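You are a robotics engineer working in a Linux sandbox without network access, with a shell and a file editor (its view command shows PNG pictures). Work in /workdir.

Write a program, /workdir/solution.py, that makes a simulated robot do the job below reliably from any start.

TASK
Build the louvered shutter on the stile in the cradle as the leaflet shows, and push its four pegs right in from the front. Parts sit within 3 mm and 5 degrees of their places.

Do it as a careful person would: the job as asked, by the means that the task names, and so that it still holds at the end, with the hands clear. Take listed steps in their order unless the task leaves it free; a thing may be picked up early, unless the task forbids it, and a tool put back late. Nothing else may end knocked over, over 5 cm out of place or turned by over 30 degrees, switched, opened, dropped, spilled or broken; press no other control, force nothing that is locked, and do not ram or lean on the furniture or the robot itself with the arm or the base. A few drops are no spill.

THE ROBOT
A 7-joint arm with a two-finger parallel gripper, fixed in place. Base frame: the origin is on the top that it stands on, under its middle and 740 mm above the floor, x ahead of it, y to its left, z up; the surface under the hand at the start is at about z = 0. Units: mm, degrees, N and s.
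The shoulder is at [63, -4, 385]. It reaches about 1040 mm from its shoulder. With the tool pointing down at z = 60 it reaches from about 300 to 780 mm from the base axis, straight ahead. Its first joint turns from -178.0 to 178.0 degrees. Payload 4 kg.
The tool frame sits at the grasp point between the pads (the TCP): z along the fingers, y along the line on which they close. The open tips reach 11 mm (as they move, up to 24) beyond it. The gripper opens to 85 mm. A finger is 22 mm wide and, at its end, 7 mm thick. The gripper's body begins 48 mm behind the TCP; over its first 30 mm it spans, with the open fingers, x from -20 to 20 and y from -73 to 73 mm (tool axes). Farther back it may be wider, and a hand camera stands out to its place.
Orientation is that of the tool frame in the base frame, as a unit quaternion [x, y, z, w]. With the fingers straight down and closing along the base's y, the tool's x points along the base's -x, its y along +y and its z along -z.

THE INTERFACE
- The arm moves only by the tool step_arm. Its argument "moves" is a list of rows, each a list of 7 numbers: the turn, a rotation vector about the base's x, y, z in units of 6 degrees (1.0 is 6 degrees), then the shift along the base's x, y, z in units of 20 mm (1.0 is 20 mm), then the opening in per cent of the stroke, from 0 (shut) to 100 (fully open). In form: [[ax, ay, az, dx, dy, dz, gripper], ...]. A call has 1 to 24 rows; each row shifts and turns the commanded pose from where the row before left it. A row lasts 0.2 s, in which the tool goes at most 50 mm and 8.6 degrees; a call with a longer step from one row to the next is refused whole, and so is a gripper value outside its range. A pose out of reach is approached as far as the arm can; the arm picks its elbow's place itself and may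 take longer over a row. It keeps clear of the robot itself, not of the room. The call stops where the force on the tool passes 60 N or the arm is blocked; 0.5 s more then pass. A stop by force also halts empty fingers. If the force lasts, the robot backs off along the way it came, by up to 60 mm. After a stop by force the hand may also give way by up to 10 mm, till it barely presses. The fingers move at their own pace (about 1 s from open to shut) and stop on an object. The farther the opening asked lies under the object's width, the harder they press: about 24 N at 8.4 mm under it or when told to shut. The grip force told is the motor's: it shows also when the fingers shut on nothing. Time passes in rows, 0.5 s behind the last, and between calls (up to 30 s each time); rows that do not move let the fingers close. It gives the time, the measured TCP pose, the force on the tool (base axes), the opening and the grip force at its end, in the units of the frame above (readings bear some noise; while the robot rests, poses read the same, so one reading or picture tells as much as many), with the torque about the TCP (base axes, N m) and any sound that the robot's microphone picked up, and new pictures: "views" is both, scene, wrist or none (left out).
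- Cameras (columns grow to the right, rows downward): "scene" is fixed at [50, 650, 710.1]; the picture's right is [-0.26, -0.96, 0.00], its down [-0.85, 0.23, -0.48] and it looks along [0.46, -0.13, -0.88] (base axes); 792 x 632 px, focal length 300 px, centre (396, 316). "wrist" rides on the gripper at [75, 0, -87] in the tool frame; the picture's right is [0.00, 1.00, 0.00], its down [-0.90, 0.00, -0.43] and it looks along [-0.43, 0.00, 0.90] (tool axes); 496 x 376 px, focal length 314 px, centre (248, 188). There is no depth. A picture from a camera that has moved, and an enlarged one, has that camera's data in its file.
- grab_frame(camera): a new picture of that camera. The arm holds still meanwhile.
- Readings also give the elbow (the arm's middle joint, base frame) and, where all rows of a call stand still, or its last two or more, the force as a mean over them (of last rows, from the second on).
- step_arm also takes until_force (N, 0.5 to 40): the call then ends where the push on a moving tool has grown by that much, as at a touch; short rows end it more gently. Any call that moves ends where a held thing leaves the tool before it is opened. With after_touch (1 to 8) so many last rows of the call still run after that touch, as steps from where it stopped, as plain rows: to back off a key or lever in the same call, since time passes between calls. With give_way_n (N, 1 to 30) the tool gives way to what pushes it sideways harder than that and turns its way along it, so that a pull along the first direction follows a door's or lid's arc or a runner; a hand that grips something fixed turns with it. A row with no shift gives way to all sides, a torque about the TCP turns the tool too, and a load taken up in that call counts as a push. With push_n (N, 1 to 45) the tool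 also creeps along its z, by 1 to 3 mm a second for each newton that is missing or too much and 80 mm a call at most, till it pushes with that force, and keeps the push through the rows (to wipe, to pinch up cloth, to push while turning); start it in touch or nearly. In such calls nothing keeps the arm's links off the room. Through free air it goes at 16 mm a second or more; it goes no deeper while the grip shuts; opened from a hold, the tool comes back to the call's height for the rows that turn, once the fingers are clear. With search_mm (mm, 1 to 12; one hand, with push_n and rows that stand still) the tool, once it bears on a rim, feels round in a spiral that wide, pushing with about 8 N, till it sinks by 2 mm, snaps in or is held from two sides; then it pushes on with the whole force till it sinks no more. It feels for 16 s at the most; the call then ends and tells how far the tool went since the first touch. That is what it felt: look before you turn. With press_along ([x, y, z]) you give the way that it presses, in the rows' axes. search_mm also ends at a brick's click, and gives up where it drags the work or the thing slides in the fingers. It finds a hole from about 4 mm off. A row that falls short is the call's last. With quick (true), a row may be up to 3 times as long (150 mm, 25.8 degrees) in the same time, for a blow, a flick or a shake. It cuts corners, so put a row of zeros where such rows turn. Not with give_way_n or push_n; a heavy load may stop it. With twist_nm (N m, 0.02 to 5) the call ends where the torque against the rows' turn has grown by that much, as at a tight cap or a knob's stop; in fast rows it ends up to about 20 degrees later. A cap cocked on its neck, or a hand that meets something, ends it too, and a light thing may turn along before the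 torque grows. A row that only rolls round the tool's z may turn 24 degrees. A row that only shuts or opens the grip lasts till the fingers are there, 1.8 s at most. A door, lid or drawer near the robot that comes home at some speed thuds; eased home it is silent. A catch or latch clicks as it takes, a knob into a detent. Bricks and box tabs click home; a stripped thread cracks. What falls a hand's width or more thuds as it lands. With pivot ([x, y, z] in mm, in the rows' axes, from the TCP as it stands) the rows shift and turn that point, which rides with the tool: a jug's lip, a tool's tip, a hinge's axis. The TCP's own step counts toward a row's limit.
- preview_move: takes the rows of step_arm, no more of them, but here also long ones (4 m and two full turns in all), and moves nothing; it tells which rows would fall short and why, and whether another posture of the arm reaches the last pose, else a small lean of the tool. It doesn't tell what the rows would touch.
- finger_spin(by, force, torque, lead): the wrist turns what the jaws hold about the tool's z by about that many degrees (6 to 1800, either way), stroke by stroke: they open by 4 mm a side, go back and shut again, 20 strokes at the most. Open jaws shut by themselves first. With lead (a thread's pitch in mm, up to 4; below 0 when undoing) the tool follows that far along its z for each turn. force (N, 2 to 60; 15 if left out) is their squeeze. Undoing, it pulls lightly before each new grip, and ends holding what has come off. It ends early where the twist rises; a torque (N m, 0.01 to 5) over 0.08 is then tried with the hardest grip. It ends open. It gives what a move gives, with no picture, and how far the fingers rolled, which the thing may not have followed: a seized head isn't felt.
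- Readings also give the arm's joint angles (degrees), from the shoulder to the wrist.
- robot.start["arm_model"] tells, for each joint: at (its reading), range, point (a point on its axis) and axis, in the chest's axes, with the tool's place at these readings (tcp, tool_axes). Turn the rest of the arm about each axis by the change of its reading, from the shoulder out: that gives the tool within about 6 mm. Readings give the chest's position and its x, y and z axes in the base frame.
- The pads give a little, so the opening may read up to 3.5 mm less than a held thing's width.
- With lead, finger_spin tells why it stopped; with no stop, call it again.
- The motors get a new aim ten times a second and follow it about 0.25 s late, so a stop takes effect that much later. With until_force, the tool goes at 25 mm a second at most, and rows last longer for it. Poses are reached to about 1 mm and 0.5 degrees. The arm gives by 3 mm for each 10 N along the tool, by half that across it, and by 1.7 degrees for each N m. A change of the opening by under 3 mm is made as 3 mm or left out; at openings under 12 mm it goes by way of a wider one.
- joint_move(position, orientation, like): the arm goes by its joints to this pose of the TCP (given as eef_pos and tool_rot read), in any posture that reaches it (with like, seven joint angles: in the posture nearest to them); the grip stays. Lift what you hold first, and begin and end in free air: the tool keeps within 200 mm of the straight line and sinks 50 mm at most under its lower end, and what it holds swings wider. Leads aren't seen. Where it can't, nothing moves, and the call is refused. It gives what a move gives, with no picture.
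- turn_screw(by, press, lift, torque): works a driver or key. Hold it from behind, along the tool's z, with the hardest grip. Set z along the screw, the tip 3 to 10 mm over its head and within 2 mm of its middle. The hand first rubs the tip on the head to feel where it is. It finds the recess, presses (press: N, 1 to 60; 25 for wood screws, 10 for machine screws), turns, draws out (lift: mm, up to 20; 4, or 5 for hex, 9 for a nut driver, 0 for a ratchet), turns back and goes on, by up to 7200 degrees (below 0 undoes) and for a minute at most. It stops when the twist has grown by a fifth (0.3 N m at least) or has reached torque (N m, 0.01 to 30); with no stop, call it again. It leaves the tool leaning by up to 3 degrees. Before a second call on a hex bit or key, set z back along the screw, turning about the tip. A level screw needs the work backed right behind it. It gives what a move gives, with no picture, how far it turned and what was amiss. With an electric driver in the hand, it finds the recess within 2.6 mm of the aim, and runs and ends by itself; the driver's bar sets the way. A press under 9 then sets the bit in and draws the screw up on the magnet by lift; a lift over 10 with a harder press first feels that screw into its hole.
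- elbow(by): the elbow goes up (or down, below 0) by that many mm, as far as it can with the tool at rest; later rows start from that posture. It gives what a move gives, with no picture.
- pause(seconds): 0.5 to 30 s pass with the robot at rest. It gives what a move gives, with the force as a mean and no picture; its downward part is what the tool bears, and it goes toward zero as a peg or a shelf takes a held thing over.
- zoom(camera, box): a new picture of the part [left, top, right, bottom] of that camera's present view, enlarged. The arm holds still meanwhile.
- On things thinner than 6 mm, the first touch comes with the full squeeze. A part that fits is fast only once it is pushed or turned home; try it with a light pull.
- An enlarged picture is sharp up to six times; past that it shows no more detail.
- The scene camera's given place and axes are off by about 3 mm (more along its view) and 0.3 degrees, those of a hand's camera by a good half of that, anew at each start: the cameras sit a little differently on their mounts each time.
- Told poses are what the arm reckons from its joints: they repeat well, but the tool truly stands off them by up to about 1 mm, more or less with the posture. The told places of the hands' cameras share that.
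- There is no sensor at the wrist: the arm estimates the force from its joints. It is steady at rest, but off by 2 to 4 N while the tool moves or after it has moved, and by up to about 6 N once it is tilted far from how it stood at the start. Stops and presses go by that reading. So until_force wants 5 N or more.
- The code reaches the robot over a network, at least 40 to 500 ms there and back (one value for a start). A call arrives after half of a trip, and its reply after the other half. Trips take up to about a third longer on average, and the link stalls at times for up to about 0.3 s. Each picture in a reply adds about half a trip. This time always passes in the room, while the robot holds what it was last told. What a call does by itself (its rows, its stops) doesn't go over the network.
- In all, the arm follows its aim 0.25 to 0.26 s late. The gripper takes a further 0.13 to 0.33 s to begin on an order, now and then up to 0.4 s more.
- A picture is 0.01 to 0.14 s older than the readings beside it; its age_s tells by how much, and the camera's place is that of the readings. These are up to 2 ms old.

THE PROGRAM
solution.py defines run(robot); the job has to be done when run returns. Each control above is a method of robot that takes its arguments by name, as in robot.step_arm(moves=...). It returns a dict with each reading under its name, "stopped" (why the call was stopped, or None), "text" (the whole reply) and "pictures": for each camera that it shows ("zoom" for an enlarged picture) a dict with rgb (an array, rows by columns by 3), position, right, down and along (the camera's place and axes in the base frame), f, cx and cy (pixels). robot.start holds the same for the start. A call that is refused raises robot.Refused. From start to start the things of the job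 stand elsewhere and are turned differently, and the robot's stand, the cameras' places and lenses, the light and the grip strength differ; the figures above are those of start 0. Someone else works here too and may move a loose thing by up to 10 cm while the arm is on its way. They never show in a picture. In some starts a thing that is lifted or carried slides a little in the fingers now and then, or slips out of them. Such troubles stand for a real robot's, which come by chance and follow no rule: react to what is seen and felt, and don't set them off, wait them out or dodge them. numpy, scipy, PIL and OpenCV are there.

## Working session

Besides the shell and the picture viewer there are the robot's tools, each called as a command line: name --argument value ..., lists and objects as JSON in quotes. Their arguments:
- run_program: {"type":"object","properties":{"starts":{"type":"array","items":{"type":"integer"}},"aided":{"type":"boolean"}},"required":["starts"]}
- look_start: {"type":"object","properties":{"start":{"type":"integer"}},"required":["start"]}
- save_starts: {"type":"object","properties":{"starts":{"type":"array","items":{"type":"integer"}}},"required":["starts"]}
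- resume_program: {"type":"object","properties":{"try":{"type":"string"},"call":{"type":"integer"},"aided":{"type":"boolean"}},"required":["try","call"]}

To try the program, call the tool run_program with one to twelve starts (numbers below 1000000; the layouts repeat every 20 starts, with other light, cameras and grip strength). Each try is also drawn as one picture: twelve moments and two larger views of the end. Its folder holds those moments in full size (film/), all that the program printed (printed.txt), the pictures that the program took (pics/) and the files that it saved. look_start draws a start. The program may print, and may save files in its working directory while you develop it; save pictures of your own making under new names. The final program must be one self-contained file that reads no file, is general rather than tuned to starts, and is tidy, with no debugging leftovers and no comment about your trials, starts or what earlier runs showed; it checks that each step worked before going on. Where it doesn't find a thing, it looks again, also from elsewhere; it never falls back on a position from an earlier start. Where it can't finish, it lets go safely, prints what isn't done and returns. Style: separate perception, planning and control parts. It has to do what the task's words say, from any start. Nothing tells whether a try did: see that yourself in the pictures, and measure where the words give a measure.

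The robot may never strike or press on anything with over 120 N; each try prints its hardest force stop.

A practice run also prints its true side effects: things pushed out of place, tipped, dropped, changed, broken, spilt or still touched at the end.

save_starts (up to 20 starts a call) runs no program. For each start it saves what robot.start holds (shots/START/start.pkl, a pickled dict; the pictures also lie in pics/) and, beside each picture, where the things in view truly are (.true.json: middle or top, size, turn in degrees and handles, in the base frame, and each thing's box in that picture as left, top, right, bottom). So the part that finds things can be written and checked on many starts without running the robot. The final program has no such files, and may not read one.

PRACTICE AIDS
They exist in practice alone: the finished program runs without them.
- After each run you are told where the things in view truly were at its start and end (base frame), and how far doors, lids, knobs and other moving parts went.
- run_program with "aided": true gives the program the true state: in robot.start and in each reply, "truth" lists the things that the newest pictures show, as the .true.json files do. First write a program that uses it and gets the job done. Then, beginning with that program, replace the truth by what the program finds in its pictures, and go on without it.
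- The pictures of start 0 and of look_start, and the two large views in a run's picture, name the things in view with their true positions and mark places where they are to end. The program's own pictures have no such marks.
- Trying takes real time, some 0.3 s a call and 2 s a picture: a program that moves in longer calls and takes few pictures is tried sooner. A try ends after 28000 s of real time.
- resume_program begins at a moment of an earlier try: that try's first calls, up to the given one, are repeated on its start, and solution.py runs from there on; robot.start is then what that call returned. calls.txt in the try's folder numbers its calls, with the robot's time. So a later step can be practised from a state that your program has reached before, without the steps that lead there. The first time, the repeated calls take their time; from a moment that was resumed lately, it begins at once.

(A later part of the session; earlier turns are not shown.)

View /workdir/tmp/m.png

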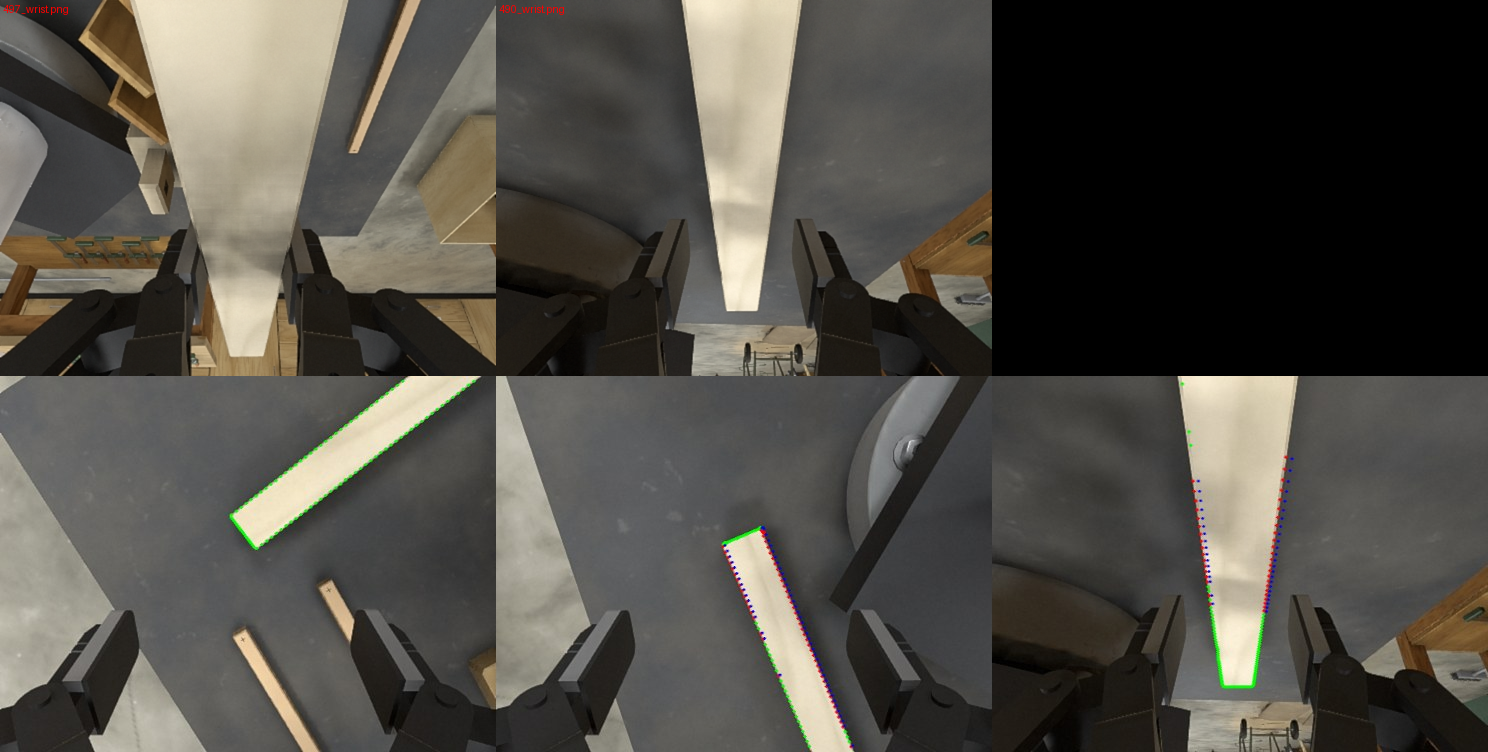

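```bash
cd /workdir; wc -l src/*; cat src/c_view.py
```

```text
   229 src/a_base.py
   208 src/b_parts.py
   453 src/c_view.py
   377 src/k_kin.py
   423 src/l_grips.py
   165 src/m_arm.py
   160 src/n_look.py
   159 src/p_hand.py
   287 src/r_job.py
  2461 total
# =============================================================================
# Perception
# =============================================================================

CHANNELS = np.array([[1 / 3, 1 / 3, 1 / 3], [0.8, 0.0, -0.8], [1.0, -1.0, 0.0]], np.float32)


class View:
    """A picture with its camera, corrected by the camera's measured mounting error."""

    NEAREST = 10.0

    def __init__(self, picture, mount=Pose(), hand=Solid()):
        self.rgb = np.asarray(picture["rgb"], np.float32)
        self.channels = self.rgb @ CHANNELS.T
        self.told = Pose(picture["position"], axes_from(picture["along"], np.asarray(picture["down"])))
        self.camera = self.told @ mount
        self.f = picture["f"]
        self.centre = np.array([picture["cx"], picture["cy"]])
        self.size = np.array(self.rgb.shape[1::-1])
        self.clear = self.free_of(hand.grown(1.5))

    def remount(self, mount):
        self.camera = self.told @ mount

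    def project(self, points, camera=None):
        local = (camera or self.camera).local(points)
        return self.centre + self.f * local[..., :2] / np.maximum(local[..., 2:], 1.0)

    def inside(self, pixels, margin=2.0):
        return np.all((pixels > margin) & (pixels < self.size - margin), axis=-1)

    def box_round(self, points, camera):
        """The part of the picture, of the same shape, that shows the points to this camera with a margin."""
        pixels = self.project(points, camera)
        size = self.size * np.clip(((np.ptp(pixels, axis=0) + 16) / self.size).max(), 1 / 5, 1)
        corner = np.clip((pixels.min(axis=0) + pixels.max(axis=0) - size) / 2, 0, self.size - size)
        return [int(round(value)) for value in (*corner, *(corner + size))]

    def free_of(self, solid):
        """A map of the picture that is 0 where the solid shows and 1 elsewhere."""
        free = np.ones(self.rgb.shape[:2], np.uint8)
        for corners in solid.corners():
            depths = self.camera.local(corners)[:, 2:] - self.NEAREST
            ahead = depths[:, 0] > 0
            shares = depths[ahead, None] / (depths[ahead, None] - depths[~ahead])
            cuts = corners[ahead, None] + shares * (corners[~ahead] - corners[ahead, None])
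            if ahead.any():
                pixels = self.project(np.vstack([corners[ahead], *cuts]))
                cv2.fillConvexPoly(free, cv2.convexHull(pixels.astype(np.int32)), 0)
        return free.astype(np.float32)

    @staticmethod
    def sample(image, pixels):
        """Values of the picture, or of a map of its size, at a 2-D array of pixels."""
        grid = np.asarray(pixels, np.float32) - 0.5
        return cv2.remap(image, grid[..., 0], grid[..., 1], cv2.INTER_LINEAR, borderMode=cv2.BORDER_REPLICATE)

    def shows(self, points, obstacles=Solid()):
        """Whether each point lies in the picture, hidden by neither the hand nor the obstacles."""
        pixels = self.project(points)
        clear = self.sample(self.clear, pixels[None])[0] > 0.99
        return self.inside(pixels, 3) & clear & ~obstacles.grown(-0.9).hides(self.camera.p, points)


class EdgeMatches:
    """Where the edges of a part, expected at a pose, really lie in a view.

    `lighter` says that the part is lighter than what lies behind it; holes are always darker.
    An edge counts where the colour changes by at least the `contrast` per pixel.
    """

    BLEED = 0.36  # Pixels by which the lighter side of a strong edge spreads into the darker.

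    def __init__(self, view, kind, pose, reach, obstacles, lighter=False, contrast=4.0):
        outline = kind.outline
        sight = unit(pose.local(view.camera.p) - outline.points)
        outline = outline.where((np.sum(sight * outline.seen, axis=1) > 0.25 * outline.rim)
                                & (np.sum(sight * outline.unseen, axis=1) <= 0))
        outline = outline.where(view.shows(pose(outline.points), obstacles + kind.solid.at(pose)))
        self.view, self.outline, self.expected = view, outline, outline
        self.found, self.across, self.scale = np.empty((0, 2)), np.empty((0, 2)), np.empty(0)
        if len(outline.points):
            self._search(pose, reach, outline.rim | lighter, contrast)

    def _search(self, pose, reach, darker_outside, contrast):
        view, outline = self.view, self.outline
        points = pose(outline.points)
        pixels = view.project(points)
        along = unit(view.project(points + outline.along @ pose.R.T) - pixels)
        across = along[:, ::-1] * [1, -1]
        outward = view.project(points + outline.outward @ pose.R.T) - pixels
        across *= np.where(np.sum(across * outward, axis=1) < 0, -1, 1)[:, None]
        scale = view.f / view.camera.local(points)[:, 2]
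        span = max(1.5, reach * np.median(scale))
        offsets = np.arange(-np.ceil(span) - 2, np.ceil(span) + 2.1, 0.5)
        line = pixels[:, None] + offsets[None, :, None] * across[:, None]
        width = np.clip(0.6 * np.median(scale), 0.7, 4.0)
        profile = np.mean([view.sample(view.channels, line + k * width * along[:, None])
                           for k in (-1, -0.5, 0, 0.5, 1)], axis=0)
        slope = cv2.GaussianBlur(np.gradient(profile, 0.5, axis=1), (7, 1), 1.2)
        strength = np.linalg.norm(slope, axis=2)
        usable = (slope[..., 0] * darker_outside[:, None] <= 0) & view.inside(line, 1)
        score = np.where(usable & (view.sample(view.clear, line) > 0.5), strength, 0.0)
        peaks = np.zeros_like(score, bool)
        peaks[:, 2:-2] = (strength[:, 2:-2] >= strength[:, 1:-3]) & (strength[:, 2:-2] > strength[:, 3:-1])
        merit = np.where(peaks, np.sqrt(score) * np.exp(-0.5 * (offsets / span) ** 2), 0.0)
        best = np.clip(merit.argmax(axis=1), 1, len(offsets) - 2)
        rows = np.arange(len(best))
        before, top, after = (strength[rows, best + k] for k in (-1, 0, 1))
        shift = np.clip(0.5 * (before - after) / np.minimum(before - 2 * top + after, -1e-6), -1, 1)
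        good = (merit[rows, best] > 0) & (top > contrast)
        inner, outer = (profile[rows, np.clip(best + k, 0, len(offsets) - 1), 0] + 1 for k in (-4, 4))
        bleed = self.BLEED * np.tanh(np.log(inner / outer))
        self.found = (pixels + (offsets[best] + 0.5 * shift - bleed)[:, None] * across)[good]
        self.outline, self.across, self.scale = outline.where(good), across[good], scale[good]

    def misses(self, pose, camera=None):
        """How far, in pixels, each edge point at this pose lies from its match."""
        pixels = self.view.project(pose(self.outline.points), camera)
        return np.sum((pixels - self.found) * self.across, axis=1)


def robust(misses, worth=60):
    """Residuals that discount outliers and together count as no more than `worth` readings."""
    return np.sign(misses) * np.sqrt(np.log1p(misses ** 2) * min(1.0, worth / len(misses)))


class Fit:
    """A part's pose, refined from a guess until its outline lies on the pictures' edges.

    `freedom` gives, for the part's three shifts and three turns, how far the guess may be
    off; zero holds that coordinate. `support` is the share of the visible outline that
    ends up on an edge, `end_support` that of its crosswise edges, and `count` the number
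    of points that do.
    """

    def __init__(self, views, kind, guess, freedom, reaches=(4.0, 2.0, 0.8), obstacles=Solid(), **look):
        freedom = np.asarray(freedom, float)
        free, change = freedom > 0, np.zeros(6)
        self.pose, self.support, self.end_support, self.count = guess, 0.0, 0.0, 0
        for reach in reaches:
            self.matches = [EdgeMatches(view, kind, self.pose, reach, obstacles, **look) for view in views]
            if sum(len(m.found) for m in self.matches) < 8:
                return
            noise = np.concatenate([np.maximum(0.4, 0.15 * reach * m.scale) for m in self.matches])

            def residuals(values):
                change[free] = values
                pose = guess.nudged(change)
                misses = np.concatenate([m.misses(pose) for m in self.matches])
                return np.concatenate([robust(misses / noise), values / freedom[free]])

            change[free] = least_squares(residuals, change[free], x_scale=freedom[free], max_nfev=20, ftol=1e-4).x
            self.pose = guess.nudged(change)
        self.close = [np.abs(m.misses(self.pose)) < np.maximum(0.9, 0.43 * reaches[-1] * m.scale)
                      for m in self.matches]
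        along = np.concatenate([m.outline.along[close, 0] for m, close in zip(self.matches, self.close)])
        expected = np.concatenate([m.expected.along[:, 0] for m in self.matches])
        self.count, self.support = len(along), len(along) / len(expected)
        self.end_support = (np.sum(np.abs(along) < 0.5) + 2) / (np.sum(np.abs(expected) < 0.5) + 2)

    @property
    def merit(self):
        """A measure by which to choose between fits to the same pictures."""
        return self.count * self.support * (1 + self.end_support)


def calibrate(views, stile):
    """The hand camera's mounting error and the lower stile's pose, from several views of it."""
    fits = [Fit([view], LOWER_STILE, stile, (5, 5, 5, 0.5, 0.5, 1), lighter=True) for view in views]
    matches = [fit.matches[0] for fit in fits if fit.support > 0.5]
    doubt = np.array([2, 2, 2, 0.2, 0.2, 0.2, 10, 10, 0.5, 0.05, 0.05, 2])

    def residuals(values):
        mount, pose = Pose().nudged(values[:6]), stile.nudged(values[6:])
        return np.concatenate([values / doubt]
                              + [robust(m.misses(pose, m.view.told @ mount) / 1.5) for m in matches])

    values = least_squares(residuals, np.zeros(12), x_scale=doubt).x
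    return Pose().nudged(values[:6]), stile.nudged(values[6:])


# -----------------------------------------------------------------------------
# Finding parts from above.

def ramp(values, low, high):
    return np.clip((values - low) / (high - low), 0, 1)


def colour_map(rgb, colour, table):
    """How well each pixel, from 0 to 1, has the named colour, judged against the table's."""
    relative = (cv2.GaussianBlur(rgb, (3, 3), 0.6) + 1) / table.astype(np.float32)
    total = relative.sum(axis=2)
    light = np.log(total / 3)
    warm, red = ((relative[..., 0] - relative[..., channel]) / total for channel in (2, 1))
    if colour == "bright":
        return ramp(light, 0.0, 1.0)
    if colour == "cream":
        return ramp(light, 0.2, 0.5) * ramp(warm, 0.17, 0.12)
    if colour == "white":
        return ramp(light, 0.3, 0.6) * ramp(warm, 0.08, 0.05)
    if colour == "yellow":
        return ramp(light, 0.0, 0.3) * ramp(warm, 0.1, 0.17)
    if colour == "warm":
        return ramp(warm, 0.08, 0.15)
    if colour == "brown":
        return ramp(light, 0.65, 0.4) * ramp(red, 0.025, 0.06) * ramp(red - 0.47 * warm, 0.0, 0.01)
    return ramp(light, 0.4, 0.25) * ramp(warm, 0.08, 0.05)


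def table_colour(view):
    """The commonest dark grey in a view of the table."""
    pixels = view.rgb[view.clear > 0]
    light = pixels.mean(axis=1)
    grey = np.ptp(pixels, axis=1) < 0.3 * light
    return np.median(pixels[grey & (light < 1.25 * np.percentile(light[grey], 30))], axis=0)


class Plan:
    """A map, seen from above, of where the views show a pattern's colour at some level."""

    def __init__(self, views, pattern, table, level, centre, radius, obstacles=Solid()):
        ticks = np.arange(-radius, radius, pattern.cell)
        self.pattern = pattern
        self.points = np.stack(np.meshgrid(centre[0] + ticks, centre[1] + ticks, [level]), axis=-1)[:, :, 0]
        total, weight = np.zeros((2, len(ticks), len(ticks)), np.float32)
        for view in views:
            pixels = view.project(self.points)
            steep = unit(view.camera.p - self.points)[..., 2] ** 4
            share = view.inside(pixels) * view.sample(view.clear * view.free_of(obstacles), pixels) * steep
            total += share * view.sample(colour_map(view.rgb, pattern.colour, table), pixels)
            weight += share
        self.likeness = (total / np.maximum(weight, 0.01) - 0.5) * (weight > 0.01)

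    def _kernel(self, patches, angle, size):
        cell = self.pattern.cell
        ticks = (np.arange(2 * size + 1) - size) * cell
        x = ticks[None] * cos(angle) + ticks[:, None] * sin(angle)
        y = ticks[:, None] * cos(angle) - ticks[None] * sin(angle)
        kernel = np.zeros(x.shape, np.float32)
        for x0, x1, y0, y1 in patches:
            cover = ramp(np.minimum(np.minimum(x - x0, x1 - x), np.minimum(y - y0, y1 - y)) / cell, -0.5, 0.5)
            kernel += cover / cover.sum() / len(patches)
        return kernel

    def candidates(self, least, most):
        """Scores, from 0 to 1, and poses at which the map looks like the pattern, best first."""
        pattern = self.pattern
        extent = np.abs(pattern.face + pattern.around).max()
        size = int(1.2 * extent / pattern.cell) + 1
        best, angles = np.zeros((2, *self.likeness.shape), np.float32)
        for angle in np.arange(0, 180 if pattern.reversible else 360, np.degrees(2 * pattern.cell / extent)):
            kernel = self._kernel(pattern.face, angle, size) - self._kernel(pattern.around, angle, size)
            score = cv2.filter2D(self.likeness, -1, kernel, borderType=cv2.BORDER_CONSTANT)
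            angles[score > best] = angle
            best = np.maximum(best, score)
        peaks = np.argwhere((best > least) & (best == cv2.dilate(best, np.ones((9, 9)))))
        peaks = sorted(map(tuple, peaks), key=lambda peak: -best[peak])[:most]
        return [(best[peak], Pose(self.points[peak], turn(angles[peak] * EZ))) for peak in peaks]


def find_lower_stile(view, centre, robot_place):
    """The pose of the stile in the cradle, with its front (-y) away from the robot, or None."""
    plan = Plan([view], LOWER_STILE.pattern, table_colour(view), 54, centre, 420)
    fits = [Fit([view], LOWER_STILE, pose.shifted(-18 * EZ), (5, 5, 0, 0, 0, 1.5), lighter=True)
            for _, pose in plan.candidates(0.1, 4)]
    fits = [fit for fit in fits if fit.support > 0.55 and fit.count > 150]
    if not fits:
        return None
    pose = max(fits, key=lambda fit: fit.support).pose
    return pose if pose.local(robot_place)[1] > 0 else pose.reversed()


def find_leaflet(views, table, stile):
    """The pose of the leaflet's lower edge, which faces the cradle, or None."""
    plan = Plan(views, LEAFLET_FOOT, table, 0, stile([150, 150, 0]), 480, STAND)
    return next((pose for _, pose in plan.candidates(0.55, 8) if pose.local(stile.p)[1] < 0), None)


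def fit_lying(views, kind, guess, ground, reaches=(4.0, 2.0, 0.8)):
    """The fit of a part near a guess: as it would rest on the ground's solids, or else askew like the guess."""
    rest, fits = settled(kind, guess, ground), []
    if Part(kind, guess).lies_like(rest, 7.5):
        rough = Fit(views, kind, rest, (5, 5, 0, 0, 0, 5), reaches[:-1], ground)
        fits.append(Fit(views, kind, settled(kind, rough.pose, ground), (2, 2, 0, 0, 0, 1), reaches[-2:], ground))
    if not fits or (fits[0].support < 0.9 and not Part(kind, guess).lies_like(rest, 0.5)):
        fits.append(Fit(views, kind, guess, (3, 3, 1, 1, 1, 2), reaches, ground))
    return fits[-1] if fits[-1].support > fits[0].support + 0.06 else fits[0]


def fit_held(views, held, tool, obstacles):
    """The fit of a held part, which can slide and turn only in the plane of the pads.

    The long stile shows too little of its ends to tell a slide along it, and glare can make a peg faint.
    """
    closing = np.abs(held.pose.R[1]) > 0.5
    play, slides = (0.2, [0]) if held.kind is UPPER_STILE else (3, [0, 9, -9, 18, -18])
    freedom = (*np.where(closing, 0.3, [play, 2, 2]), *np.where(closing, 3, 0.45))
    fits, contrast = [], 2.0 if held.kind is PEG else 4.0
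    for slide, swing in itertools.product(slides, (0, 4, -4, 8, -8, 13, -13, 19, -19, 26, -26, 34, -34)):
        guess = tool @ held.pose.shifted(slide * held.pose.x * [1, 0, 1]).turned(swing * EY, 8 * EZ)
        fits.append(Fit(views, held.kind, guess, freedom, (4.0, 1.5, 0.7), obstacles, contrast=contrast))
        best = max(fits, key=lambda fit: fit.merit * (1.2 if fit is fits[0] else 1))
        if best.support > 0.8 and best.end_support > 0.55:
            break
    return best


def fit_placed(views, part, obstacles):
    """The fit of a part that is in its known place, which shows the small errors of the hand's pose there."""
    shifts = 1.5 - 0.8 * np.abs(part.pose.R[2])
    return Fit(views, part.kind, part.pose, (*shifts, *(0.1 * np.abs(part.pose.R[2]))), (3.0, 1.2, 0.6), obstacles)


def is_in_place(views, part, obstacles):
    """Whether a part that was built in shows where it belongs, give or take some lean."""
    return Fit(views, part.kind, part.pose, (1, 1.5, 3, 0.5, 2, 0.7), (6.0, 3.0, 1.5, 0.8), obstacles).support > 0.5


def wood_share(view, slat, table):
    """How much of a standing slat's middle line has a slat's colour; a gap shows the leaflet or the table."""
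    points = slat.pose(np.linspace(-62, -12, 21)[:, None] * EX)
    wood = view.sample(colour_map(view.rgb, "warm", table), view.project(points)[None])[0]
    return np.where(view.shows(points), wood, 1).mean()


def peg_gap(views, seat, stile, obstacles):
    """How far a peg stands out from its seat in a stile; infinite if it isn't seen there."""
    seen = fit_placed(views, stile, obstacles + PEG.solid.at(seat))
    seat = seen.pose @ stile.pose.inverse() @ seat if seen.support > 0.5 else seat
    fits = [Fit(views, PEG, seat.shifted(-gap * seat.x), (3, 1, 0.5, 2, 2, 2), (3.0, 1.5, 0.8), obstacles + stile.solid)
            for gap in (0, 3, 6, 10, 14)]
    fit = max(fits, key=lambda fit: fit.count * fit.support)
    return -seat.local(fit.pose.p)[0] if fit.support > 0.5 else np.inf


def find_parts(views, kind, count, table, centre, ground, hidden):
    """Up to `count` loose parts of a kind; the hidden solids are left out of the pictures."""
    guesses = [guess for level in kind.pattern.levels
               for guess in Plan(views, kind.pattern, table, level, centre, 660, hidden).candidates(0.5, count + 4)]
    found = []
    for score, guess in sorted(guesses, key=lambda guess: -guess[0]):
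        if any(part.solid.distance(guess.p[None] * [1, 1, 0] + part.pose.p * EZ)[0] < 0
               and (kind is PEG or abs(part.pose.x @ guess.x) > 0.95) for _, part in found):
            continue
        fit = fit_lying(views, kind, settled(kind, guess, ground), ground)
        if score + fit.support > 1.15:
            found.append((score + fit.support, Part(kind, fit.pose)))
    return [part for _, part in sorted(found, key=lambda item: -item[0])[:count]]


# -----------------------------------------------------------------------------
# Finding a part that may lie in any way.

def stray_spots(views, kind, table, centre, known, overhang):
    """Scores and places near the table where the kind's colour shows with no known solid to explain it."""
    reach, width = max(6.0, kind.half[0] / 2), 0.7 * kind.half[1]
    patch, spots = Pattern(kind.pattern.colour, [], [(-reach, reach, -width, width)], [], kind.pattern.cell), []
    for level in (10, 45):
        plan = Plan(views, patch, table, level, centre, 660, known.grown(3))
        plan.likeness[overhang(plan.points) > 70] = -0.5
        spots += [(score, pose.p) for score, pose in plan.candidates(0.12, 300)]
    return spots


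class Silhouettes:
    """Where some views show a kind's colour round a spot (1) and where they don't (-1).

    They tell nothing (0) where a known solid shows, or a stretch of that colour too broad for a part.
    """

    def __init__(self, views, kind, table, known, spot):
        self.views, self.kind, self.spot, self.maps = views, kind, spot, []
        for view in views:
            colour = colour_map(view.rgb, kind.pattern.colour, table)
            size = int((kind.width + 45) * view.f / np.linalg.norm(view.camera.p - spot))
            broad = cv2.morphologyEx((colour > 0.3).astype(np.uint8), cv2.MORPH_OPEN, np.ones((size, size)))
            narrow = 1 - cv2.dilate(broad, np.ones((9, 9)))
            self.maps.append(view.clear * view.free_of(known.grown(1.5)) * narrow * (2 * colour - 1))

    def _votes(self, points):
        """Each view's value at a 2-D array of points."""
        pixels = [view.project(points) for view in self.views]
        return np.array([view.sample(values, where) * view.inside(where)
                         for view, values, where in zip(self.views, self.maps, pixels)])

    def cover(self, places, axes):
        """For each pose, the area of the kind's colour that the part would cover, less that of other colours."""
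        points = self.kind.solid.skin(self.kind.length / 9) * 0.9
        points = places[:, None] + points @ axes.transpose(0, 2, 1)
        votes = np.where(points[..., 2] < -1, -1, self._votes(points)).mean(axis=2)
        faces = np.prod(self.kind.half) / self.kind.half
        areas = [np.abs(np.einsum("ij,ijk->ik", unit(view.camera.p - places), axes)) @ faces for view in self.views]
        return (votes * areas).sum(axis=0)

    def poses(self):
        """Poses near the spot that match the silhouettes, from trying many and varying the best; one is level."""
        spot, length, random = self.spot, self.kind.length, np.random.default_rng(0)
        ticks = np.linspace(-1, 1, 70) * (0.7 * length + 50)
        grid = np.stack(np.meshgrid(spot[0] + ticks, spot[1] + ticks, np.arange(3, 150, 5)), axis=-1)
        votes = self._votes(grid.reshape(len(ticks), -1, 3)).reshape(len(self.views), -1)
        hull = grid.reshape(-1, 3)[(votes.min(axis=0) > -0.3) & (votes.sum(axis=0) > 1.2)]
        if len(hull) < 10:
            return []
        first, second = hull[random.integers(len(hull), size=(2, 3000))]
        along = unit(second - first + random.normal(size=first.shape))
        across = unit(np.cross(along, random.normal(size=first.shape)))
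        places, axes = (first + second) / 2, np.stack([along, across, np.cross(along, across)], axis=2)
        for spread in np.geomspace(length / 12, 0.7, 14):
            best = np.repeat(np.argsort(-self.cover(places, axes))[:100], 15)
            steps = spread * random.normal(size=(len(best), 6)) * random.random((len(best), 1))
            places = places[best] + steps[:, :3]
            axes = axes[best] @ Rotation.from_rotvec(2 * steps[:, 3:] / [self.kind.width, length, length]).as_matrix()
        poses = [Pose(places[i], axes[i]) for i in np.argsort(-self.cover(places, axes))[:60:20]]
        level = np.array([turn(angle * EZ) for angle in range(0, 360, 10)])
        return poses + [Pose(poses[0].p, level[self.cover(np.tile(poses[0].p, (len(level), 1)), level).argmax()])]


def right_way_round(views, part, obstacles):
    """The part's pose, or that after a half turn about its length if the views show it so."""
    poses = [part.pose, part.pose @ quarter_turns(2)]
    fits = [Fit(views, part.kind, pose, (1, 2, 2, 2, 1, 1), obstacles=obstacles) for pose in poses]
    return poses[np.argmax([fit.merit for fit in fits])]


def find_stray(views, kind, table, spot, known, ground):
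    """A part near a spot that is not one of the known solids, however it lies, or None."""
    silhouettes = Silhouettes(views, kind, table, known, spot)

    def best_fit(guesses):
        fits = [Fit(views, kind, guess, (4, 4, 4, 10, 3, 3), (5.0, 2.5, 1.2, 0.8), ground) for guess in guesses]
        covers = silhouettes.cover(*(np.array(values) for values in zip(*((fit.pose.p, fit.pose.R) for fit in fits))))
        return max((fit for fit, cover in zip(fits, covers) if cover >= min(0.5 * covers.max(), covers.max())),
                   key=lambda fit: fit.merit)

    poses = silhouettes.poses()
    if not poses:
        return None
    poses += [Pose(pose.p, axes_from(np.cross(pose.x, np.cross(EZ, pose.x)), np.cross(EZ, pose.x))) for pose in poses]
    sides = [quarter_turns(count) for count in range(4 // len(kind.alike))]
    fit = best_fit(pose @ side for pose in poses for side in sides)
    for _ in range(2):
        pose = max((fit.pose @ quarter_turns(count) for count in kind.alike), key=lambda pose: pose.z[2])
        beside = [pose.shifted(shift * pose.y) for shift in np.linspace(-1, 1, 7) * kind.half[1]]
        fit = best_fit(beside + [settled(kind, guess, ground) for guess in beside] + [pose @ side for side in sides[1:]]
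                       + [pose.shifted(shift * pose.x) for shift in np.linspace(-1, 1, 12) * kind.length / 7])
    if fit.support < 0.5 or fit.count < 60:
        return None
    pose = max((fit.pose @ quarter_turns(count) for count in kind.alike), key=lambda pose: pose.z[2])
    return Part(kind, fit_lying(views, kind, pose, ground, (2.5, 1.5, 0.8)).pose, stray=True)
```

```bash
cd /workdir; cat src/r_job.py
```

```text
# =============================================================================
# The job
# =============================================================================


class Builder:
    """The steps of the leaflet."""

    def __init__(self, robot):
        self.world = World()
        planner = Planner(Kinematics(robot.start), self.world)
        self.arm, self.handling = Arm(robot, planner), Handling(planner)
        self.lookout = Lookout(self.arm)
        self.porter = Porter(self.arm, self.handling, self.lookout)

    def sight(self, part, spot, radius):
        """Sees the held part and a built one round a spot in one picture; returns the built one's pose."""
        arm, held = self.arm, self.arm.carried
        ends = held.kind.solid.corners().reshape(-1, 3)
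        ends[:, 0] = np.maximum(ends[:, 0], -11)
        around = np.array([[1, 0, 0.8], [-1, 0, -0.8]]) @ self.world.stile.R.T
        view = arm.view(np.vstack([held.pose(ends), spot + radius * around]))
        return self.locate(part, view)

    def locate(self, part, view):
        """Finds the held part and a built one in a view; returns the built one's pose."""
        arm = self.arm
        if not self.porter.check_hold(view):
            raise Setback(f"the {arm.held.kind.name} has shifted in the fingers")
        fit = fit_placed([view], part, self.world.solid(part) + arm.carried.solid)
        return fit.pose if fit.support > 0.4 else part.pose

    def stand_in_stile(self, aim_for, depth, shoves=()):
        """Brings the held part over its hole from the front and lowers it by the hole's depth.

        `aim_for` gives the part's final pose for a pose of the lower stile. The part first tips about
        its foot by each of the `shoves`, which makes the slats next to it lean out of the way.
        """
        arm, stile = self.arm, self.world.stile
        arm.travel(self.handling.waiting_place(arm.holding_at(aim_for(stile).shifted((depth + 20) * EZ))))
        if not self.porter.check_hold(arm.view()) or angle_between(arm.held.pose.x, arm.grip.closed.inverse().x) > 10:
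            raise Setback(f"the {arm.held.kind.name} has shifted in the fingers")
        for _ in range(3):
            seat = aim_for(stile)
            arm.move(arm.holding_at(seat.shifted((depth + 10) * EZ - 22 * stile.y)))
            seat = aim_for(self.sight(self.world.built[0], stile([stile.local(seat.p)[0], 0, 18]), 30))
            above = arm.holding_at(seat.shifted((depth + 10) * EZ))
            tipped = [above.turned(shove * seat.y, stile([stile.local(seat.p)[0], 0, 28])) for shove in shoves]
            arm.move(above, *tipped, above, above.shifted(-6 * EZ), step=8, spin=2)
            arm.move(arm.steered(arm.holding_at(seat.shifted((depth + 2) * EZ))))
            arm.feel(arm.steered(arm.holding_at(seat.shifted(-0.3 * EZ))), step=3)
            if arm.carried.pose.p[2] < seat.p[2] + min(4, depth - 4):
                return
            arm.move(arm.holding_at(seat.shifted((depth + 10) * EZ)))
        raise Setback(f"the {arm.held.kind.name} does not go in")

    def let_go(self, seat):
        """Leaves the held part in its seat, backs away, and looks whether it has stayed there."""
        arm = self.arm
        part = Part(arm.release(RELEASE_SLACK).kind, seat)
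        self.world.built.append(part)
        arm.move(arm.aim.shifted(-12 * arm.aim.z), arm.aim.shifted(-45 * arm.aim.z), step=12)
        if part.kind is not PEG and not self.lookout.confirms(part):
            self.world.lose(part)
            raise Setback(f"the {part.kind.name} did not stay in its place")

    def fetch_for(self, kind, grips, seats, stops):
        """Fetches a part in a grip that suits one of the seats, and returns that seat's index."""
        self.porter.fetch(kind, self.handling.usable(grips, seats, stops))
        return np.argmin([self.handling.seat_cost(self.arm.holding_at(seat), kind.width + 6, stops) for seat in seats])

    def set_rail(self, mortise):
        seats = rail_seats(self.world.stile, mortise)
        side = self.fetch_for(RAIL, RAIL_GRIPS, seats, lambda tool: [tool.shifted(40 * EZ)])
        self.stand_in_stile(lambda stile: rail_seats(stile, mortise)[side], 27)
        self.let_go(seats[side])

    def set_slat(self, slot):
        arm, seat = self.arm, slat_seat(self.world.stile, slot)
        self.porter.fetch(SLAT, [self.handling.slat_grip(slot)])

        def aim_for(stile):
            return self.handling.slat_release(stile, slot, arm.held.pose.inverse())[1]

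        depth = SLOT_DEPTH - (aim_for(self.world.stile).p[2] - seat.p[2])
        shoves = [7.0 * side for side in (-1, 1) if self.world.slat_in(slot + side) and arm.grip is not SLAT_GRIPS[0]]
        self.stand_in_stile(aim_for, depth, shoves)
        self.let_go(seat)

    def secure_slats(self):
        """Looks whether all slats still stand, and puts back any that has come out."""
        for _ in range(3):
            for slat in self.lookout.fallen_slats():
                self.world.lose(slat)
            slots = [slot for slot in range(SLAT.count) if not self.world.slat_in(slot)]
            if not slots:
                return
            for slot in slots:
                self.set_slat(slot)
        raise Setback("the slats do not stay in their slots")

    def sight_rails(self, seat):
        """Takes the held upper stile past both rails; returns its seat as the hand camera sees it."""
        arm, stile, shifts = self.arm, self.world.stile, []
        for rail, tool in zip(self.world.built_of(RAIL), self.handling.rail_sightings(arm.holding_at(seat))):
            arm.move(tool, step=45) if shifts else arm.travel(tool)
            shifts.append((self.locate(rail, arm.view()).p - rail.pose.p) * [1, 1, 0])
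        twist = np.degrees((shifts[1] - shifts[0]) @ stile.y / np.ptp(MORTISE_X))
        return seat.shifted(np.mean(shifts, axis=0)).turned(twist * EZ)

    def comb(self, seat, side, beyond):
        """Sweeps the slats' tops from one side to upright and beyond, with the flank of the held upper stile."""
        arm, stile = self.arm, self.world.stile
        away = side * stile.R @ heading(SLOT_ANGLE + 90)
        touch = arm.holding_at(seat.shifted(4.5 * EZ + side * COMB_OFFSET * stile.y + self.handling.comb_slide()))
        beside = touch.shifted(13 * away)
        arm.move(arm.aim.shifted((beside.p[2] + 36 - arm.aim.p[2]) * EZ), beside.shifted(36 * EZ), beside)
        arm.move(arm.steered(touch.shifted(-beyond * away)), step=1.2)
        arm.move(beside, beside.shifted(36 * EZ), step=12)

    def lower_stile(self, seat, height):
        """Lowers the held upper stile from a height toward its seat; returns how far above that it stops."""
        arm = self.arm
        above = arm.holding_at(seat.shifted(height * EZ))
        arm.move(arm.aim.shifted(max(0, above.p[2] - arm.aim.p[2]) * EZ), above.shifted(2 * EZ), step=12)
        arm.move(arm.steered(above))
        arm.feel(arm.steered(arm.holding_at(seat.shifted(-2 * EZ))), step=3)
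        return arm.carried.pose.p[2] - seat.p[2]

    def fit_stile_on(self, seat):
        """Feels along for the tenons, then across for the slats; returns how far the stile stays above its seat."""
        arm, stile = self.arm, self.world.stile
        for shift in (0, 3, -3, 6, -6, 9, -9):
            left = self.lower_stile(seat.shifted(shift * stile.x), 32)
            if left < 20:
                arm.held.pose = arm.held.pose.shifted(-shift * stile.x @ arm.pose.R)
                break
        for shift in (1.5, -1.5):
            if 4.5 < left < 20:
                left = self.lower_stile(seat.shifted(shift * stile.R @ heading(SLOT_ANGLE + 90)), 16)
        if left > 4.5:
            arm.move(arm.holding_at(seat.shifted(40 * EZ)), step=6)
        return left

    def set_upper_stile(self):
        if self.arm.held is None or self.arm.held.kind is SLAT:
            self.secure_slats()
        seats = stile_seats(self.world.stile)
        seat = seats[self.fetch_for(UPPER_STILE, STILE_GRIPS, seats, self.handling.rail_sightings)]
        for side in (-1, 1):
            seen = self.sight_rails(seat)
            self.comb(seen, side, 7.5)
            self.comb(seen, -side, 0.0)
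            left = self.fit_stile_on(seen)
            if left <= 4.5:
                return self.let_go(seats[0])
            if left > 20:
                break
        raise Setback("the upper stile does not go on")

    def slide_peg_in(self, stile, mortise):
        """Slides the held peg into a hole of a stile, as far as it goes with a light push.

        The shutter's top sways back under that push, which lifts the upper holes a little.
        """
        arm, seat = self.arm, peg_seat(stile, mortise)
        rise, least = (1.5, -9.0) if stile.kind is UPPER_STILE else (0.0, -6.0)
        for attempt, offset in enumerate(([0, 0, 0], [0, 0, 0.8], [0, 0.8, 0], [0, -0.8, 0], [0, 0, -0.8])):
            standoff = arm.holding_at(seat.shifted(-52 * seat.x))
            arm.move(standoff) if attempt else arm.travel(standoff)
            seen = self.sight(stile, seat(PEG.half[0] * EX), 25)
            seat = peg_seat(Part(stile.kind, seen), mortise)
            aim = seat @ Pose(offset)
            arm.move(arm.holding_at(aim.shifted(-35 * seat.x)), step=8)
            home = arm.steered(arm.holding_at(aim))
            short = self.handling.peg_release(seat, arm.held.pose.inverse())
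            arm.move(home.shifted(-31 * seat.x + 0.3 * rise * EZ))
            arm.feel(home.shifted(-17 * seat.x + rise * EZ), step=2.5, force=14)
            arm.feel(home.shifted(-short * seat.x + 0.5 * rise * EZ), step=2.5, force=14)
            if seat.local(arm.carried.pose.p)[0] > min(least, -short - 2):
                return seat
            arm.move(home.shifted(-35 * seat.x), step=8)
        raise Setback("the peg does not go in")

    def poke_peg(self, seat):
        """Pushes a lower peg with the shut fingertips; returns how far it still stands out."""
        arm = self.arm
        touch = self.handling.poke(seat)
        arm.travel(touch.shifted(-20 * seat.x), 0)
        arm.move(arm.aim)
        stands_out = arm.feel(arm.steered(touch.shifted(8 * seat.x)), step=3, force=14) - 8
        arm.move(touch.shifted(-20 * seat.x))
        return stands_out

    def pinch_peg(self, stile, mortise):
        """Pinches an upper peg and its stile together; returns how far the peg still stands out."""
        arm = self.arm
        tool = self.handling.pinch(stile, mortise)
        arm.travel(tool.shifted(45 * EZ), arm.STROKE)
        if arm.feel(tool) > 3:
            raise Setback("something is in the way of the fingers at the peg")
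        width = arm.set_opening(0)
        arm.set_opening(arm.STROKE)
        arm.move(tool.shifted(45 * EZ))
        return width - UPPER_STILE.width - PEG_HEAD

    def set_peg(self, kind, mortise):
        """Puts a peg in a hole of the lower or the upper stile, unless there is one, and pushes it right in."""
        world, stile = self.world, self.world.built_of(kind)[0]
        if world.peg_in(stile, mortise) is None:
            seat = peg_seat(stile, mortise)
            self.fetch_for(PEG, PEG_GRIPS, [seat.shifted(-9 * seat.x)], lambda tool: [tool.shifted(-44 * seat.x)])
            self.let_go(self.slide_peg_in(stile, mortise))
        peg = world.peg_in(stile, mortise)
        for _ in range(3):
            stands_out = self.pinch_peg(stile, mortise) if kind is UPPER_STILE else self.poke_peg(peg.pose)
            if stands_out < -5:
                world.lose(peg)
                raise Setback("the peg is not in its hole")
            if stands_out < 1.8:
                return
        raise Setback(f"the peg stands out by {stands_out:.0f} mm")

    def secure_pegs(self):
        """Looks at all pegs, since work on one can shake another loose, and pushes in any that stands out."""
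        for _ in range(3):
            holes = [(kind, mortise) for kind, mortise in PEG_HOLES
                     if self.lookout.measure_peg(self.world.built_of(kind)[0], mortise) > 2.0]
            if not holes:
                return
            for hole in holes:
                self.set_peg(*hole)
        raise Setback("a peg still seems to stand out")

    def steps(self):
        """The job as a list of named steps."""
        return ([("finding the parts", self.lookout.first_survey)]
                + [(f"rail {i + 1}", functools.partial(self.set_rail, i)) for i in range(2)]
                + [(f"slat {i + 1}", functools.partial(self.set_slat, i)) for i in range(10)]
                + [("upper stile", self.set_upper_stile)]
                + [(f"peg {i + 1}", functools.partial(self.set_peg, *hole)) for i, hole in enumerate(PEG_HOLES)]
                + [("checking the pegs", self.secure_pegs)])

    def recover(self):
        """Gets the hand clear and looks at the table anew."""
        arm = self.arm
        if arm.aim.p[2] < 270:
            arm.move(arm.aim.shifted(50 * EZ))
        else:
            arm.unwind()
        if arm.held and self.lookout.missing():
            self.porter.put_aside()
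        if arm.held is None:
            self.lookout.survey()

    def attempt(self, name, step):
        """Tries a step, again after each setback. False if it doesn't work in the end."""
        self.lookout.searched.clear()
        for attempt in range(10):
            try:
                if attempt and self.world.built:
                    self.recover()
                step()
                return True
            except (Setback, self.arm.robot.Refused) as setback:
                print(f"{name}: {setback}")
        return False

    def withdraw(self):
        """Lays down whatever the hand still holds, and takes the hand well clear."""
        arm = self.arm
        try:
            if arm.held is not None:
                self.porter.put_aside()
        except Setback as setback:
            print(f"letting go: {setback}")
        if not (self.world.built and self.lookout.overview([(0, -100)])):
            arm.move(arm.aim.shifted(60 * EZ))


def run(robot):
    builder = Builder(robot)
    steps = builder.steps()
    while steps and builder.attempt(*steps[0]):
        steps.pop(0)
    builder.withdraw()
    print("Not done: " + ", ".join(name for name, _ in steps) if steps else "The shutter is built and pegged.")
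```

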